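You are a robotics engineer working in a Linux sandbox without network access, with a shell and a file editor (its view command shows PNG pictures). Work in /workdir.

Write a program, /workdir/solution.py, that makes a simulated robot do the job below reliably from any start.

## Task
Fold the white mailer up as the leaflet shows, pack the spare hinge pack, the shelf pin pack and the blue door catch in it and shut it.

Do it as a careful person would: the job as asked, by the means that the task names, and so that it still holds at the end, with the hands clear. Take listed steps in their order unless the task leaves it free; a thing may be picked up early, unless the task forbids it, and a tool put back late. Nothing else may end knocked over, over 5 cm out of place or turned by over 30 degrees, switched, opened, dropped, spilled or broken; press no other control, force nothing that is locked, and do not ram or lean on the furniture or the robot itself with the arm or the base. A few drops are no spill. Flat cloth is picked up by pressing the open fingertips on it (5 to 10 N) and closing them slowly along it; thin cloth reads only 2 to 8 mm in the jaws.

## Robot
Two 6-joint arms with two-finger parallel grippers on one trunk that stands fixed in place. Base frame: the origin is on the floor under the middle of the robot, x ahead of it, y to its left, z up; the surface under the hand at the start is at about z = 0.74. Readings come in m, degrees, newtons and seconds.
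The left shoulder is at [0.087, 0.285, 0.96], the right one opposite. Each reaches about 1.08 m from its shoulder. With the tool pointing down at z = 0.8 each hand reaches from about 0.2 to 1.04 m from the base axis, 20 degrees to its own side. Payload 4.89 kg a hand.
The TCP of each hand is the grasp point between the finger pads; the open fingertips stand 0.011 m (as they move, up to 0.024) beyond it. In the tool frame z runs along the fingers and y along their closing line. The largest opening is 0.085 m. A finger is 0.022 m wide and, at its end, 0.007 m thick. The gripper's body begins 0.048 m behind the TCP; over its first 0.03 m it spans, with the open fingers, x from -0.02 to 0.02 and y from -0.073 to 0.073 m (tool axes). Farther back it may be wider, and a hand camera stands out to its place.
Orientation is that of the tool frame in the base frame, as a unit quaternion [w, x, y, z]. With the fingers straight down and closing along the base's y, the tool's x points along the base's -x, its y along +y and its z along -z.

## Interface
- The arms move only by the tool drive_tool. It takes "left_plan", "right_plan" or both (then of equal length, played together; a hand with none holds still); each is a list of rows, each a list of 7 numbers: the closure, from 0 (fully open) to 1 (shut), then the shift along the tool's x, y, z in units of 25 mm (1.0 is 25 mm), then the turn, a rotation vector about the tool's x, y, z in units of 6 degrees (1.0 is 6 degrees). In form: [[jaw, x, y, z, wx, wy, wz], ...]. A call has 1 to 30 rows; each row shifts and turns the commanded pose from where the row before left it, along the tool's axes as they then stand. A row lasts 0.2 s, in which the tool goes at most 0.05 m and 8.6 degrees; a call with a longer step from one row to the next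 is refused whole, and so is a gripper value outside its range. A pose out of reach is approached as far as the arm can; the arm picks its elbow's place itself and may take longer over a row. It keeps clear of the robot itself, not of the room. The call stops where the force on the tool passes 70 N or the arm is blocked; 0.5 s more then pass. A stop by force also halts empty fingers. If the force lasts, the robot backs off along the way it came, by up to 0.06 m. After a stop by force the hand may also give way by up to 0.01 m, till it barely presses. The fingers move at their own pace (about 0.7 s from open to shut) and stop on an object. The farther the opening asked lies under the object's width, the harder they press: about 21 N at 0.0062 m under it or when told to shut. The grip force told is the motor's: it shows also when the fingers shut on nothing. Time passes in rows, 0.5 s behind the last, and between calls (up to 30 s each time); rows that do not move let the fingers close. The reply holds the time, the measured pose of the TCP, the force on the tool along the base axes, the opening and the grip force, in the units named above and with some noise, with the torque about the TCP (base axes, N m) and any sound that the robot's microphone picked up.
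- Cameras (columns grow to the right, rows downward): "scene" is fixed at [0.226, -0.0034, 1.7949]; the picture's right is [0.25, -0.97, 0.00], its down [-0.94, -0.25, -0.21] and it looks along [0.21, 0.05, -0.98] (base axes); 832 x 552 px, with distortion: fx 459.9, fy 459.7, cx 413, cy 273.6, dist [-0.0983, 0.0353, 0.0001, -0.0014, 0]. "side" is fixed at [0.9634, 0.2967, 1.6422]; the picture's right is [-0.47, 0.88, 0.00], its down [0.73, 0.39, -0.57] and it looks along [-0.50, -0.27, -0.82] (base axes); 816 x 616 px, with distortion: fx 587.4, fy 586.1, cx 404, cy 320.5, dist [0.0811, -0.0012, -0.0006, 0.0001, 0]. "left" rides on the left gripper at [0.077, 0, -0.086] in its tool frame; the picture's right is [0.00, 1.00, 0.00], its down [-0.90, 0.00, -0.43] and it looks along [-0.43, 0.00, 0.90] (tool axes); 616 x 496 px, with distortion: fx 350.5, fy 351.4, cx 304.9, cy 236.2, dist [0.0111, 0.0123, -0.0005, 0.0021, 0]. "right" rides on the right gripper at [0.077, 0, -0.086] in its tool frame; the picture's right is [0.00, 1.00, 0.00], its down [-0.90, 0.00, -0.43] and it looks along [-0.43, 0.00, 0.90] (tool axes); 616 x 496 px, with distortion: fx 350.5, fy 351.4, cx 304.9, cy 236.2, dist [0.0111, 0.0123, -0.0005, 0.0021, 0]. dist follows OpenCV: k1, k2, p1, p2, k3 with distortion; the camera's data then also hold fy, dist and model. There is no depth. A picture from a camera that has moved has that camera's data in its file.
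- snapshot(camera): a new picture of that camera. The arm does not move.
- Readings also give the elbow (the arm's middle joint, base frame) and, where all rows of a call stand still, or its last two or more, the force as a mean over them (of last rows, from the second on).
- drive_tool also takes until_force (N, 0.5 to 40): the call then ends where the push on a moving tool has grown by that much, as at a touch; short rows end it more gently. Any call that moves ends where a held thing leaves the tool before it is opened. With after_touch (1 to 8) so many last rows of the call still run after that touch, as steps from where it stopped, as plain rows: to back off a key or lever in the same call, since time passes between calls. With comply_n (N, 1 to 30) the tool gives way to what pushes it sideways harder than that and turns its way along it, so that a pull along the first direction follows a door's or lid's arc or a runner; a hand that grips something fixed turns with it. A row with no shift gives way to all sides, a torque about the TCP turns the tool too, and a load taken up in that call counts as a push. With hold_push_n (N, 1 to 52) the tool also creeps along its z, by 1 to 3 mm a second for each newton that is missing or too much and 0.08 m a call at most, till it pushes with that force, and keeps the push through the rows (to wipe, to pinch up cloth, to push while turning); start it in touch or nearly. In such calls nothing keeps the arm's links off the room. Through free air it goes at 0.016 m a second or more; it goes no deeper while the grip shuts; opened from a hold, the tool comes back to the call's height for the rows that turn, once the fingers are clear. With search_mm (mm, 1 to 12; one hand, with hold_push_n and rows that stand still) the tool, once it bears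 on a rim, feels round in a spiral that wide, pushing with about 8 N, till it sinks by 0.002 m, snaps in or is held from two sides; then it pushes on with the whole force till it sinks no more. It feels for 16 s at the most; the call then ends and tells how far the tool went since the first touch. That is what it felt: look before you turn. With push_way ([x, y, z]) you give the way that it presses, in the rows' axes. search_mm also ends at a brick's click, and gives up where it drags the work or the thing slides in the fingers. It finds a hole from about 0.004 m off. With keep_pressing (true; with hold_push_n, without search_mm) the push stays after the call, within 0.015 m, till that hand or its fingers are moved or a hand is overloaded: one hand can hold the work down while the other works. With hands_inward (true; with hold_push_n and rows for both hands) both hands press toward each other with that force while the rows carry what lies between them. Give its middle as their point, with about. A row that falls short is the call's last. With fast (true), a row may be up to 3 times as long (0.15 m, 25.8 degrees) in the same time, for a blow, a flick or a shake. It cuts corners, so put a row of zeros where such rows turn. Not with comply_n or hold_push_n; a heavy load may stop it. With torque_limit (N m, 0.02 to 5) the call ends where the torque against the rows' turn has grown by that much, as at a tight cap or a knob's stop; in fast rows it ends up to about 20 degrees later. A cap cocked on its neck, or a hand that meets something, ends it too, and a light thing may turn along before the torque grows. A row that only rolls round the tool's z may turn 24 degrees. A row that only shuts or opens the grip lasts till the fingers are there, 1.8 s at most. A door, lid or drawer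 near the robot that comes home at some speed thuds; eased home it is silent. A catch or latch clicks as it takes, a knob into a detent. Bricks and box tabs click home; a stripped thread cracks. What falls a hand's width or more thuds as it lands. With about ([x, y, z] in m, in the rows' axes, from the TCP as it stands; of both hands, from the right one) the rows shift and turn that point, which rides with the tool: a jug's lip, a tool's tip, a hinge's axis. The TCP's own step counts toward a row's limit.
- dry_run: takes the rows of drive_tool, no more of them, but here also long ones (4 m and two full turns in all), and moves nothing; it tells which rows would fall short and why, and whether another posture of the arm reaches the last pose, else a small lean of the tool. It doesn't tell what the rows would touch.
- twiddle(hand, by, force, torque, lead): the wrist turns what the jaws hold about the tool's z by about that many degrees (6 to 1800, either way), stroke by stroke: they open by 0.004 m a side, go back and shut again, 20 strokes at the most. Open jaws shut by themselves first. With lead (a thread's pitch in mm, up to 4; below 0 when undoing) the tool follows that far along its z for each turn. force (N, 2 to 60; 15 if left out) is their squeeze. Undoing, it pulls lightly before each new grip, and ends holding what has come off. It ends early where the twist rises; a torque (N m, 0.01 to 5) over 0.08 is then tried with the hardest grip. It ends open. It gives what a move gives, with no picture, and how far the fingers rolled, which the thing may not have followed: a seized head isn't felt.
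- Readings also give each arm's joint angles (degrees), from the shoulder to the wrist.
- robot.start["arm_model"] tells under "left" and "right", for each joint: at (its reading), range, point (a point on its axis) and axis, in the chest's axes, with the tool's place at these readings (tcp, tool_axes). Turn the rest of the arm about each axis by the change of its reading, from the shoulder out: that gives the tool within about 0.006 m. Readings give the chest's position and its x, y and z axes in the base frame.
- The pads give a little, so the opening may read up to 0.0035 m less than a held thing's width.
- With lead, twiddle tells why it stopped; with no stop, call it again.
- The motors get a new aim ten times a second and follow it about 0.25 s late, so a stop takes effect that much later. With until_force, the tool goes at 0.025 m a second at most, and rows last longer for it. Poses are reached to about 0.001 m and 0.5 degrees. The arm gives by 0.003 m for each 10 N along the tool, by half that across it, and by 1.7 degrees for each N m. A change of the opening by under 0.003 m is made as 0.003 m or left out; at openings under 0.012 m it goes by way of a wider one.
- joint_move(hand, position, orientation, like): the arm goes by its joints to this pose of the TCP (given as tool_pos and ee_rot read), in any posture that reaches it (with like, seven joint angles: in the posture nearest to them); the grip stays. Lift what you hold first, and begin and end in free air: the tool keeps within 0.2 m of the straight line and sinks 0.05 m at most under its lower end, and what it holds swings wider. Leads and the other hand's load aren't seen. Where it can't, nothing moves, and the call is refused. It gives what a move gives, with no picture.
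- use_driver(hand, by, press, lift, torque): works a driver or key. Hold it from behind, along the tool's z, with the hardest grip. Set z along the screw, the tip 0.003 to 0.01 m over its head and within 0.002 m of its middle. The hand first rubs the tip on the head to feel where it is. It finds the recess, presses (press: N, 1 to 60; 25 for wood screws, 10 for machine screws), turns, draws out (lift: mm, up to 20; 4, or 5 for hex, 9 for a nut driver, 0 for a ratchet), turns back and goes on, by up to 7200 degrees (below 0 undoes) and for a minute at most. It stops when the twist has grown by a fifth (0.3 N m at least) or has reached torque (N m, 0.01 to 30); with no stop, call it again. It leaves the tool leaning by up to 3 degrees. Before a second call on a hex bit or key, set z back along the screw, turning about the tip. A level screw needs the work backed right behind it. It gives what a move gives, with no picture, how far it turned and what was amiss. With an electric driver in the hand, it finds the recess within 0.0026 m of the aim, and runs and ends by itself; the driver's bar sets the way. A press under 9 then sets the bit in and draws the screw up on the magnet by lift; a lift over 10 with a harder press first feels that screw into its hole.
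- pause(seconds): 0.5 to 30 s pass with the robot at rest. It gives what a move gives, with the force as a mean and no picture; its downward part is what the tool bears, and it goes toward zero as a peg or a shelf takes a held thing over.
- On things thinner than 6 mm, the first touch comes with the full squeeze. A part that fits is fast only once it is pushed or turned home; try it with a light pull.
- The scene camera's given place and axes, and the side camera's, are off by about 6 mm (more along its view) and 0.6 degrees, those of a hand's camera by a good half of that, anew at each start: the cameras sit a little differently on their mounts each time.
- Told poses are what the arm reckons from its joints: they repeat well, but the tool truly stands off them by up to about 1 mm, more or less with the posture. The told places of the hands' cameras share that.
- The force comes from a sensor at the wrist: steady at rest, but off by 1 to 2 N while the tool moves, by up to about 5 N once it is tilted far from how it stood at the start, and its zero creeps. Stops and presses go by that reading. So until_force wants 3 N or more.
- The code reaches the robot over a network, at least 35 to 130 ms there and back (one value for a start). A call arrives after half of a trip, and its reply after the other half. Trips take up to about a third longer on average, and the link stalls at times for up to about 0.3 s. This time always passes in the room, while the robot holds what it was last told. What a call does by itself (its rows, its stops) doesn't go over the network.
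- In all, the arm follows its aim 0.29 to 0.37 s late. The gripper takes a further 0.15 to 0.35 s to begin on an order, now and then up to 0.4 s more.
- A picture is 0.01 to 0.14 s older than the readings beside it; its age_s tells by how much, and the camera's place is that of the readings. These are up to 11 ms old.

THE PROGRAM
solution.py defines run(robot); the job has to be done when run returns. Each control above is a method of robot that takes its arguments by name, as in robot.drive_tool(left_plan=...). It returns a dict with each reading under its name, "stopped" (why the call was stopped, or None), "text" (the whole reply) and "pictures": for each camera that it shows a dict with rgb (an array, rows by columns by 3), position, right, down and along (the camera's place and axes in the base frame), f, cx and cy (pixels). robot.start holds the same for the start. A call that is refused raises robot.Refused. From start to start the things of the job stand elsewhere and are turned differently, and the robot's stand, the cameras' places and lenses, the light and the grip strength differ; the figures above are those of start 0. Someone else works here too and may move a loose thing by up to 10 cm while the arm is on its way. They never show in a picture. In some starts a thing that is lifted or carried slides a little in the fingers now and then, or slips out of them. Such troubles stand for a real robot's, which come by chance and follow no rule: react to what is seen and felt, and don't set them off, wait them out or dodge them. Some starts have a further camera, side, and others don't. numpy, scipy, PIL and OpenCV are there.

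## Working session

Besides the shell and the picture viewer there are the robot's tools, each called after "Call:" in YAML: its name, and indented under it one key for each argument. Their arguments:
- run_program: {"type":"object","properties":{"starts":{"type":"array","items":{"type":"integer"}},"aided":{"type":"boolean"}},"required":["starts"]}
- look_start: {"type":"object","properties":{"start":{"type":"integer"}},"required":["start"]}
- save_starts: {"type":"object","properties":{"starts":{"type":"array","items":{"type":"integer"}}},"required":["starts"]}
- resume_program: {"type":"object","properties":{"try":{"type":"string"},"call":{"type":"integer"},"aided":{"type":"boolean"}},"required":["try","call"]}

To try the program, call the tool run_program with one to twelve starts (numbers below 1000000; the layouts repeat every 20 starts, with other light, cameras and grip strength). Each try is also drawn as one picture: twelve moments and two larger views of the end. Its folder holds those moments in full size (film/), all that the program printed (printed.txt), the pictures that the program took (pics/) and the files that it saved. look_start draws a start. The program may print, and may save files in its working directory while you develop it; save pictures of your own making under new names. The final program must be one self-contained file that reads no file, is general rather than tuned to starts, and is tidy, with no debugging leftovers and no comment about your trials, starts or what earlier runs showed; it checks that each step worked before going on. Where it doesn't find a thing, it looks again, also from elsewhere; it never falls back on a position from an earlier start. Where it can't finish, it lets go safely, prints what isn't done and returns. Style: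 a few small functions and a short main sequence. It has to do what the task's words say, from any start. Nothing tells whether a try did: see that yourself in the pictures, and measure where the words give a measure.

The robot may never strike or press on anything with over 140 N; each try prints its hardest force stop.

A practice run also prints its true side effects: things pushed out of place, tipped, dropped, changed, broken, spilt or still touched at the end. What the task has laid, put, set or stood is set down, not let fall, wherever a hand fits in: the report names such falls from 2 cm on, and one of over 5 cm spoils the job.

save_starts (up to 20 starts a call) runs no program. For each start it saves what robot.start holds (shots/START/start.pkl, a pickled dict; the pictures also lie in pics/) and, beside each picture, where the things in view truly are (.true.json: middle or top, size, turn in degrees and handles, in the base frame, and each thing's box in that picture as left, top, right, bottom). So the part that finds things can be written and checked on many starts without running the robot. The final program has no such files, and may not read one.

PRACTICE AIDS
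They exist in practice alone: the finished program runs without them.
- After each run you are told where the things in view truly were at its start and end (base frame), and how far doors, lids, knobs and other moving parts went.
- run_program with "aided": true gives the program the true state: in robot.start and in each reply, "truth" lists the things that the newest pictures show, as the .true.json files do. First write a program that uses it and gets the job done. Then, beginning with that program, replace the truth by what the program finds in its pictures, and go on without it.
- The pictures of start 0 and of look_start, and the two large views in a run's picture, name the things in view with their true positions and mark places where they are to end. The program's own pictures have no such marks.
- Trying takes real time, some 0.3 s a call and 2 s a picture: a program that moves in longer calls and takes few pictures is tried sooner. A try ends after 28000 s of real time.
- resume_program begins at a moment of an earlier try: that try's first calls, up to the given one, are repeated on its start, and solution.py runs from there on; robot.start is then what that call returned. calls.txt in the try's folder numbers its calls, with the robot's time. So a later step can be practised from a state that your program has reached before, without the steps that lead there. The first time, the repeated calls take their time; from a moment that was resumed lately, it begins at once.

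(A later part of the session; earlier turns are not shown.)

```bash
cd /workdir; cat runs/019_start0/log.txt | grep -v ' l t=' | cut -c1-150; head -48 runs/019_start13/log.txt | cut -c1-150
```

```text
Mon Dec 28 08:01:37 2026
[1]  r t=3.8 e=0.7 a=0.2 F=-0.2 0.5 0.4 w=0 
[4]  r t=7.4 e=7.0 a=1.2 F=0.3 -20.6 2.9 w=0 
N 21.046460025412934 -0.21378920158410253
shift -5.58274810027568 c 7.41725189972432
[5]  r t=10.5 e=3.2 a=0.2 F=0.8 -3.7 6.1 w=0 
[6]  r t=11.8 e=1.6 a=0.1 F=-0.5 -1.3 3.3 w=0 
[7]  r t=13.3 e=10.7 a=0.7 F=0.9 -2.8 24.3 w=0 
   ##  hold [-2.  5. 44.] [-0. -0.] -95.0 0 F=147.7 Lfe=-28.1 Rfe=-28.1
   ##  hold [-3.  4. 44.] [-0. -0.] -95.0 0 F=153.4 Lfe=-52.8 Rfe=-52.8
[10]  r t=20.5 e=0.5 a=0.2 F=0.0 0.0 -0.6 w=0 
   ##  hold [-3.  4. 44.] [-0. -0.] -95.0 0 F=87.7 Lfe=-25.1 Rfe=-25.1
[11]  r t=22.0 e=0.8 a=0.3 F=-0.4 -0.0 -0.7 w=0 
[12]  r t=26.1 e=0.6 a=0.2 F=0.7 -0.0 0.2 w=0 
[15]  r t=29.8 e=7.2 a=1.3 F=-1.2 18.6 -0.3 w=0 
N 18.721008403447147 1.96422046860123
shift -1.901618270455458 c 7.098381729544542
[16]  r t=32.9 e=0.8 a=0.1 F=-0.1 0.1 0.3 w=0 
   ##  hold [ -2. -10.  45.] [-0. -0.] -95.0 0 tuck=36.5
[17]  r t=34.4 e=1.3 a=0.2 F=-0.4 -0.2 -0.2 w=0 
   ##  hold [ -2. -10.  45.] [-0. -0.] -95.0 0 tuck=36.5
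[19]  r t=38.3 e=0.6 a=0.2 F=0.0 -0.1 0.1 w=81 
[22]  r t=42.4 e=1.9 a=0.2 F=0.0 1.9 2.6 w=3 
[23]  r t=46.0 e=0.3 a=0.4 F=-0.7 0.8 0.2 w=3 
   ##  hold [ 1. -1. 24.] [-0.  1.] -95.0 0 F=87.6 B=46.8 lid=4.3 tuck=38.8 Lfe=-25.1
[27]  r t=52.1 e=4.4 a=0.5 F=1.8 -5.4 5.7 w=3 
   ##  hold [ 5. -5. 40.] [ 0. -4.] -95.0 0 F=87.5 lid=9.0 tuck=-24.4 Lfe=-25.1 Rfe=-25.1
[30]  r t=55.2 e=1.6 a=0.3 F=1.1 -0.2 2.1 w=3 
[31]  r t=58.2 e=0.4 a=0.2 F=0.5 -0.8 -0.6 w=85 
   ##  hold [ 5. -5. 40.] [ 0. -4.] -95.0 0 F=87.5 B=64.1 lid=1.0 tuck=5.2 Lfe=-25.1 Liw=0.4
[33]  r t=61.9 e=2.1 a=0.6 F=-1.4 6.1 2.6 w=0 
   ##  hold [ 4. -5. 41.] [ 0. -0.] -95.0 0 F=87.5 B=136.7 lid=1.6 Lfe=-25.1 Lbe=-1.6 Rbe=-1.6
[34]  r t=63.4 e=15.6 a=0.7 F=0.6 5.0 32.8 w=0 
   ##  hold [ 4. -4. 40.] [ 0. -0.] -95.0 0 F=87.5 B=144.1 lid=1.6 Lfe=-25.1 Lbe=-12.8 Rbe=-12.8
   ##  hold [ 4. -4. 40.] [ 0. -0.] -95.0 0 F=87.5 B=152.6 lid=1.6 Lfe=-25.1 Lbe=-43.1 Rbe=-43.1
[37]  r t=69.9 e=0.6 a=0.2 F=-0.3 0.5 0.1 w=0 
   ##  hold [ 4. -5. 41.] [ 0. -0.] -95.0 0 B=87.0 lid=1.5 tuck=4.8 Lfe=-25.1 Lbe=-17.5 Rbe=-17.5
[39]  r t=72.8 e=0.7 a=0.2 F=-0.4 -0.0 -0.1 w=0 
[40]  r t=78.8 e=1.3 a=0.3 F=1.4 0.4 0.3 w=0 
[43]  r t=82.7 e=0.9 a=0.1 F=2.9 -0.4 -0.6 w=0 
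   ##  hold [ 1. -3. 25.] [-1.  0.] -95.0 0 F=87.5 B=88.3 Lfe=-25.1 Lbe=-17.5 Rfe=-25.1 Rbe=68.6
[44]  r t=84.5 e=0.8 a=0.3 F=1.9 -1.5 0.0 w=0 
   ##  hold [ 1. -3. 24.] [-1.  0.] -95.0 0 F=87.5 B=80.9 Lfe=-25.1 Lbe=-17.5 Rfe=-25.1 Rbe=151.5
[46]  r t=88.1 e=1.2 a=0.2 F=0.4 0.3 -0.7 w=0 
   ##  hold [ 1. -3. 24.] [-1.  0.] -95.0 0 F=87.5 B=80.4 lid=1.2 Lfe=-25.1 Lbe=-17.5 Rfe=-25.1 Rbe=77.3
[47]  r t=89.9 e=1.4 a=0.2 F=0.0 -0.1 0.3 w=0 
[48]  r t=92.6 e=1.1 a=0.3 F=0.8 0.9 0.4 w=0 
   ##  hold [-0. -2. 24.] [-1.  1.] -95.0 0 F=81.3 B=80.4 lid=1.1 Lfe=-25.1 Lbe=-17.5 Rfe=153.6 Rbe=77.3
[49]  r t=94.1 e=1.3 a=0.2 F=0.3 0.2 -0.7 w=0 
   ##  hold [-1. -3. 25.] [-1.  1.] -95.0 0 F=80.2 B=80.4 lid=1.1 Lfe=-25.1 Lbe=-17.5 Rfe=78.1 Rbe=77.3
[51]  r t=97.6 e=1.8 a=0.2 F=-0.3 0.2 0.2 w=0 
[53]  r t=100.4 e=6.8 a=1.2 F=23.7 -1.0 8.7 w=0 
N 23.97334800708752 -0.22833309006276004
shift -2.74560198416944 c 7.25439801583056
[54]  r t=103.7 e=2.0 a=0.1 F=2.4 -0.8 0.4 w=0 
[55]  r t=105.0 e=1.7 a=0.2 F=1.8 -0.1 1.1 w=0 
   ##  hold [-7. -3. 38.] [1. 0.] -95.0 0 F=80.2 B=80.4 Lfe=-25.1 Lbe=-17.5 Rfe=78.0 Rbe=77.3 Row=1.6 Rwt=11.3 Riw=134.2
[57]  r t=112.7 e=1.7 a=0.3 F=-0.1 -0.0 -0.1 w=60 
   ##  hold [-6. -3. 39.] [1. 0.] -95.0 0 F=80.2 B=80.4 Lfe=-25.1 Lbe=-17.5 Rfe=78.0 Rbe=77.2 Row=0.9 Rwt=1.3 Riw=76.1
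[59]  r t=114.8 e=1.2 a=0.4 F=0.4 2.2 0.1 w=3 
[60]  r t=116.9 e=2.9 a=0.3 F=-1.2 3.3 -8.3 w=3 
   ##  hold [-5. -4. 39.] [0. 0.] -95.0 0 F=79.6 B=78.0 Lfe=-25.1 Lbe=-17.5 Rfe=84.7 Rbe=84.2 Row=70.1 Rwt=-2.1 Riw=22.2
[61]  r t=118.8 e=1.0 a=0.2 F=1.2 0.2 -0.1 w=85 
   ##  hold [-6. -3. 39.] [0. 0.] -95.0 0 F=79.6 B=78.0 Lfe=-25.1 Lbe=-17.5 Rfe=78.0 Rbe=77.3 Row=30.6 Rwt=1.4 Riw=64.5
[63]  r t=121.2 e=1.5 a=0.3 F=3.7 0.8 0.5 w=85 
   ##  hold [-5. -3. 39.] [0. 0.] -95.0 0 F=79.2 B=76.9 Lfe=-25.1 Lbe=-17.5 Rfe=89.0 Rbe=88.9 Row=87.5 Rwt=1.4 Riw=64.2
[65]  r t=122.8 e=3.9 a=1.2 F=10.5 -0.6 0.1 w=65 
   ##  hold [-6. -3. 39.] [0. 0.] -95.0 0 F=79.2 B=76.9 Lfe=-25.1 Lbe=-17.5 Rfe=83.6 Rbe=82.6 Row=66.4 Rwt=-6.3 Riw=98.3
[66]  r t=124.0 e=2.0 a=0.3 F=4.0 -0.4 4.2 w=60 
   ##  hold [-5. -3. 39.] [0. 0.] -95.0 0 F=79.2 B=76.9 Lfe=-25.1 Lbe=-17.5 Rfe=85.6 Rbe=84.9 Row=73.8 Rwt=-1.9 Riw=108.2
[67]  r t=125.3 e=5.9 a=0.6 F=-1.4 0.6 11.1 w=62 
   ##  hold [-5. -3. 39.] [0. 0.] -95.0 0 F=79.2 B=77.5 Lfe=-25.1 Lbe=-17.5 Rfe=86.2 Rbe=88.6 Row=76.2 Riw=107.3
[69]  r t=127.8 e=3.8 a=0.4 F=-8.5 1.4 7.4 w=61 
   ##  hold [-5. -3. 38.] [0. 0.] -95.0 0 F=79.2 B=78.5 Lfe=-25.1 Lbe=-17.5 Rfe=83.9 Rbe=83.5 Row=67.6 Rwt=4.6 Riw=104.8
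[]
[70]  r t=129.4 e=19.5 a=0.1 F=0.4 -0.2 -0.1 w=41 STOP stopped in row 6 (right hand): the held thing left the tool; the comma
   ##  hold [-7. -3. 38.] [ 0. -1.] -95.0 0 F=81.6 B=78.8 Lfe=-25.1 Lbe=-17.5 Low=0.7 Rfe=81.9 Rbe=80.1 Row=55.7 Rwt=1.5 Riw=68.6
592.9607667922974
Mon Dec 28 08:01:37 2026
[1]  l t=3.3 e=0.7 a=0.1 F=-0.3 -1.2 0.3 w=0 
[1]  r t=3.3 e=0.2 a=0.2 F=-0.4 0.1 0.7 w=0 
[2]  l t=4.2 e=1.2 a=0.2 F=-0.2 -1.3 4.3 w=0 
[3]  l t=5.2 e=0.5 a=0.5 F=-4.5 -7.3 33.3 w=0 
[4]  r t=6.9 e=7.6 a=1.3 F=3.1 -22.2 8.9 w=0 
N 22.147656059880624 0.06066605202581511
shift -4.921066474880632 c 8.078933525119368
[5]  r t=9.9 e=2.8 a=0.3 F=2.3 -4.1 8.5 w=0 
[6]  r t=11.2 e=1.5 a=0.2 F=-0.0 -0.9 3.9 w=0 
   ##  hold [-7.  3. 44.] [0. 1.] -77.0 0 F=133.1
   ##  hold [-7.  3. 45.] [0. 1.] -77.0 0 F=133.1
[9]  r t=18.3 e=1.5 a=0.3 F=-0.2 -0.2 -0.1 w=0 
   ##  hold [-7.  2. 45.] [0. 1.] -77.0 0 F=76.2
[10]  r t=19.8 e=0.8 a=0.5 F=-0.8 0.1 -0.4 w=0 
[11]  l t=24.5 e=8.5 a=1.4 F=-1.1 -0.5 18.2 w=0 
[11]  r t=24.5 e=1.2 a=0.3 F=-0.2 0.1 0.1 w=0 
[12]  l t=25.3 e=0.4 a=1.9 F=-2.9 -5.0 34.9 w=0 
[13]  l t=26.4 e=0.5 a=2.1 F=-3.2 -5.5 43.5 w=0 
[14]  r t=28.1 e=7.6 a=1.7 F=-2.1 23.7 0.4 w=0 
N 23.586128398462854 2.0965319248966723
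shift -1.548734372391209 c 7.451265627608791
[15]  r t=31.1 e=0.5 a=0.3 F=-0.2 0.2 0.0 w=0 
   ##  hold [-4. -8. 46.] [-0.  0.] -77.0 0 tuck=39.6
[16]  r t=33.4 e=0.9 a=0.3 F=-0.3 -0.0 0.3 w=0 
   ##  hold [-5. -9. 47.] [-0.  0.] -77.0 0 tuck=39.6
[18]  l t=38.0 e=6.7 a=1.1 F=1.2 -3.0 26.9 w=0 
[18]  r t=38.0 e=0.9 a=0.2 F=-0.2 -0.2 -0.2 w=80 
[19]  l t=38.9 e=2.4 a=1.1 F=-2.8 -5.3 49.2 w=0 
[20]  l t=40.0 e=2.6 a=1.2 F=-0.5 -2.2 25.8 w=0 
[21]  r t=42.2 e=1.0 a=0.3 F=-0.5 2.1 3.0 w=3 
[22]  r t=45.7 e=0.8 a=0.3 F=-0.6 -1.1 -1.1 w=3 
   ##  hold [-0. -3. 26.] [-0. -0.] -77.0 0 F=76.1 B=47.4 lid=3.9 tuck=38.4
[23]  l t=47.6 e=6.5 a=0.6 F=0.9 -1.9 7.1 w=0 
[24]  l t=48.4 e=3.1 a=0.4 F=0.1 -4.7 33.5 w=0 
[25]  l t=49.5 e=2.9 a=0.5 F=0.1 -5.7 40.6 w=0 
[26]  r t=51.7 e=2.3 a=0.3 F=-1.0 -0.9 2.5 w=3 
   ##  hold [-0. -5. 40.] [ 0. -3.] -77.0 0 F=76.0 lid=6.7 tuck=-25.0
[29]  r t=57.8 e=1.6 a=0.6 F=-0.7 -0.7 2.7 w=3 
[30]  r t=61.6 e=1.0 a=0.2 F=0.1 -0.0 -0.5 w=85 
   ##  hold [-0. -6. 40.] [ 1. -2.] -77.0 0 F=76.0 B=72.1 lid=1.2 tuck=5.2 Low=-0.7 Liw=0.4
[32]  l t=66.9 e=8.9 a=0.3 F=0.9 -3.6 20.5 w=0 
[32]  r t=66.9 e=2.1 a=0.3 F=0.4 0.1 1.0 w=0 
[33]  l t=67.8 e=0.8 a=0.5 F=1.1 -7.7 44.9 w=0 
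[34]  l t=68.8 e=0.9 a=0.3 F=2.3 -5.2 26.7 w=0 
[35]  r t=70.7 e=1.5 a=0.2 F=1.0 1.0 -0.1 w=0 
   ##  hold [ 2. -5. 24.] [125. -39.] -80.0 3 F=75.7 B=20.8 lid=-0.7 Lfe=1.4 Lbe=1.3 Low=2.0 Row=1.9 Rwing=1.3
[36]  r t=72.5 e=1.7 a=0.1 F=0.8 -0.3 0.0 w=0 
```

```bash
cd /workdir; ls; ls runs | tail -30; cat lib.py
```

```text
__pycache__
dev.py
geo.py
lg
lib.py
lib2.py
mock.py
pics
runs
shots
solution.py
start0
002_start0
003_start0
004_start0
005_start0
006_start0
007_start0
008_start0
009_start0
010_start0
011_start0
012_start0
013_start0
013_start13
013_start19
014_start0
014_start13
014_start19
015_start0
015_start19
016_start0
016_start13
016_start19
017_start0
017_start13
017_start19
018_start0
018_start13
018_start19
019_start0
019_start13
import numpy as np, cv2
from scipy.spatial.transform import Rotation as Rot
DOWN=np.array([[-1.,0,0],[0,1,0],[0,0,-1]])
def rot(axis,deg):
    a=np.asarray(axis,float); return Rot.from_rotvec(a/np.linalg.norm(a)*np.radians(deg)).as_matrix()
def quat2R(q): return Rot.from_quat([q[1],q[2],q[3],q[0]]).as_matrix()
def R2quat(R):
    q=Rot.from_matrix(R).as_quat(); return [float(q[3]),float(q[0]),float(q[1]),float(q[2])]
def axes(z,y):
    z=np.asarray(z,float); z=z/np.linalg.norm(z); y=np.asarray(y,float); y=y-z*(y@z); y/=np.linalg.norm(y)
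    return np.stack([np.cross(y,z),y,z],1)
def log(*a):
    with open('log.txt','a') as f: print(*a,file=f)
class Bot:
    def __init__(s,robot):
        s.r=robot; s.last=robot.start; s.cmd={}; s.jaw={}; s.n=0; s.M=Frame(0,0,0)
        for h in ('left','right'):
            s.cmd[h]=s.pose(h); s.jaw[h]=float(np.clip(1-s.last[h+'_gripper_width']/0.085,0,1))
    def pose(s,h): return np.array(s.last[h+'_tool_pos']),quat2R(s.last[h+'_ee_rot'])
    def force(s,h): return np.array(s.last[h+'_contact_force'])
    def rows(s,h,poses,jaws):
        p,R=s.cmd[h]; out=[]
        for (q,Q),j in zip(poses,jaws):
            out.append([float(j)]+list(map(float,R.T@(q-p)/0.025))+list(map(float,np.degrees(Rot.from_matrix(R.T@Q).as_rotvec())/6)))
            p,R=q,Q
        return out
    def go(s,step=0.04,astep=8,tag='',**kw):
        ways={h:kw.pop(h) for h in ('left','right') if h in kw}
        ways={h:(w if isinstance(w,list) else [w]) for h,w in ways.items()}
        K=max(len(w) for w in ways.values())
        cur={h:(s.cmd[h][0],s.cmd[h][1],s.jaw[h]) for h in ways}; seq={h:[] for h in ways}
        for k in range(K):
            nxt={}
            n=1
            for h,w in ways.items():
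                t=w[min(k,len(w)-1)]
                p=cur[h][0] if t[0] is None else np.asarray(t[0],float); R=cur[h][1] if t[1] is None else t[1]; j=t[2] if len(t)>2 else cur[h][2]
                nxt[h]=(p,R,j)
                n=max(n,int(np.ceil(np.linalg.norm(p-cur[h][0])/step-1e-6)),int(np.ceil(np.degrees(Rot.from_matrix(cur[h][1].T@R).magnitude())/astep-1e-6)))
            for h in ways:
                p0,R0,j0=cur[h]; p,R,j=nxt[h]; w=Rot.from_matrix(R0.T@R).as_rotvec()
                for i in range(1,n+1):
                    seq[h].append((p0+(p-p0)*i/n,R0@Rot.from_rotvec(w*i/n).as_matrix(),j0+(j-j0)*i/n))
            cur=nxt
        N=len(next(iter(seq.values())))
        for a in range(0,N,30):
            args={h+'_plan':s.rows(h,[(p,R) for p,R,j in q[a:a+30]],[j for p,R,j in q[a:a+30]]) for h,q in seq.items()}
            s.last=s.r.drive_tool(**args,**kw); s.n+=1
            for h,q in seq.items():
                p,R,j=q[a:a+30][-1]; s.jaw[h]=j
                m=s.pose(h)
                log(f"[{s.n}] {tag} {h[0]} t={s.last['clock']:.1f} e={np.linalg.norm(m[0]-p)*1000:.1f} a={np.degrees(Rot.from_matrix(m[1].T@R).magnitude()):.1f} F={' '.join('%.1f'%v for v in s.M.R.T@s.force(h))} w={s.last[h+'_gripper_width']*1000:.0f} {'' if not s.last['stopped'] else 'STOP '+s.last['stopped'][:70]}")
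                s.cmd[h]=m if (s.last['stopped'] or 'hold_push_n' in kw) else (p,R)
            if s.last['stopped']: break
        return s.last
    def snap(s,cam):
        s.last={**s.last,**s.r.snapshot(camera=cam)}; s.n+=1
        return s.last['pictures'][cam]
    def truth(s): return {t['name']:t for t in s.last.get('truth',[])}
SHORT={'front wall':'F','back wall':'B','lid':'lid','tuck flap':'tuck'}
for sd in ('left','right'):
    for a,c in (('front ear','fe'),('back ear','be'),('outer wall','ow'),('wall top','wt'),('inner wall','iw'),('lid wing','wing')): SHORT[sd+' '+a]=sd[0].upper()+c
def show(b,tag='',cams=()):
    T={}
    for c in cams:
        b.snap(c); T.update(b.truth())
    T.update(b.truth())
    m=T.get('white mailer',{})
    log('   ##',tag,'hold',(b.M.R.T@b.force(getattr(b,'holder','left'))).round(0),b.M.inv(m['centre']).round(0)[:2] if m else '',m.get('yaw'),m.get('tilt'),' '.join(f"{v}={T['white mailer '+k]['now']:.1f}" for k,v in SHORT.items() if 'white mailer '+k in T and abs(T['white mailer '+k]['now'])>0.3))
    return T
class Frame:
    def __init__(s,x,y,yaw,z=0.74): s.o=np.array([x,y,z]); s.R=rot([0,0,1],yaw); s.yaw=yaw
    def p(s,x,y,z): return s.o+s.R@np.array([x,y,z])/1000
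    def inv(s,p): return s.R.T@(np.asarray(p)-s.o)*1000
    def d(s,*v): return s.R@np.array(v,float)
    def tip(s,pt,R,jaw=1.0,off=(0,0,24)):
        Rw=s.R@R
        return (s.p(*pt)-Rw@np.array(off)/1000,Rw,jaw)
def tool(cam,lean=0,to=0):
    """mailer-frame tool: camera side toward azimuth cam (deg from +X); body leaning by lean toward azimuth to"""
    c=np.radians(cam); x=np.array([np.cos(c),np.sin(c),0]); z=np.array([0,0,-1.])
    R=np.stack([x,np.cross(z,x),z],1); t=np.radians(to)
    return rot([-np.sin(t),np.cos(t),0],lean)@R
def dry(b,**ways):
    """ways: hand -> list of (p,R,jaw), equal length"""
    args={h+'_plan':b.rows(h,[(t[0],t[1]) for t in w],[t[2] for t in w]) for h,w in ways.items()}
    try: return b.r.dry_run(**args)
    except b.r.Refused as e: return {'text':'REFUSED '+str(e)}
def true_frame(T):
    m=T['white mailer']; c=np.array(m['centre']); yaw=m['yaw']
    ref={'left inner wall':(-178,0),'right inner wall':(178,0),'left wall top':(-171.3,0),'right wall top':(171.3,0),'left outer wall':(-108.3,0),'right outer wall':(108.3,0),'back wall':(0,66.5),'front wall':(0,-66.5),'lid':(0,129.4),'tuck flap':(0,259.1),'left lid wing':(-97,192.8),'right lid wing':(97,192.8),'left back ear':(-105,98.7),'right back ear':(105,98.7)}
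    A=[(0,0)];B=[c[:2]]
    for k,v in ref.items():
        t=T.get('white mailer '+k)
        if t and t['pivot'][2]<0.7435 and abs(np.hypot(*v)/1000-np.linalg.norm(np.array(t['pivot'][:2])-c[:2]))<0.0015: A.append(v);B.append(t['pivot'][:2])
    A=np.array(A)/1000;B=np.array(B)
    if len(A)>3:
        a=A-A.mean(0);bb=B-B.mean(0); yaw=np.degrees(np.arctan2((a[:,0]*bb[:,1]-a[:,1]*bb[:,0]).sum(),(a*bb).sum()))
        c=B.mean(0)-rot([0,0,1],yaw)[:2,:2]@A.mean(0)
    return Frame(c[0],c[1],yaw)
def tipat(b,h,off=(0,0,24),cmd=False):
    p,R=b.cmd[h] if cmd else b.pose(h); return b.M.inv(p+R@np.array(off)/1000)
cs=lambda a:np.array([np.cos(np.radians(a)),np.sin(np.radians(a))])
def press(b,h,n,rows=2):
    return b.go(**{h:[(None,None)]*rows},hold_push_n=n,keep_pressing=True,push_way=list(map(float,b.cmd[h][1].T@[0,0,-1.])))
```

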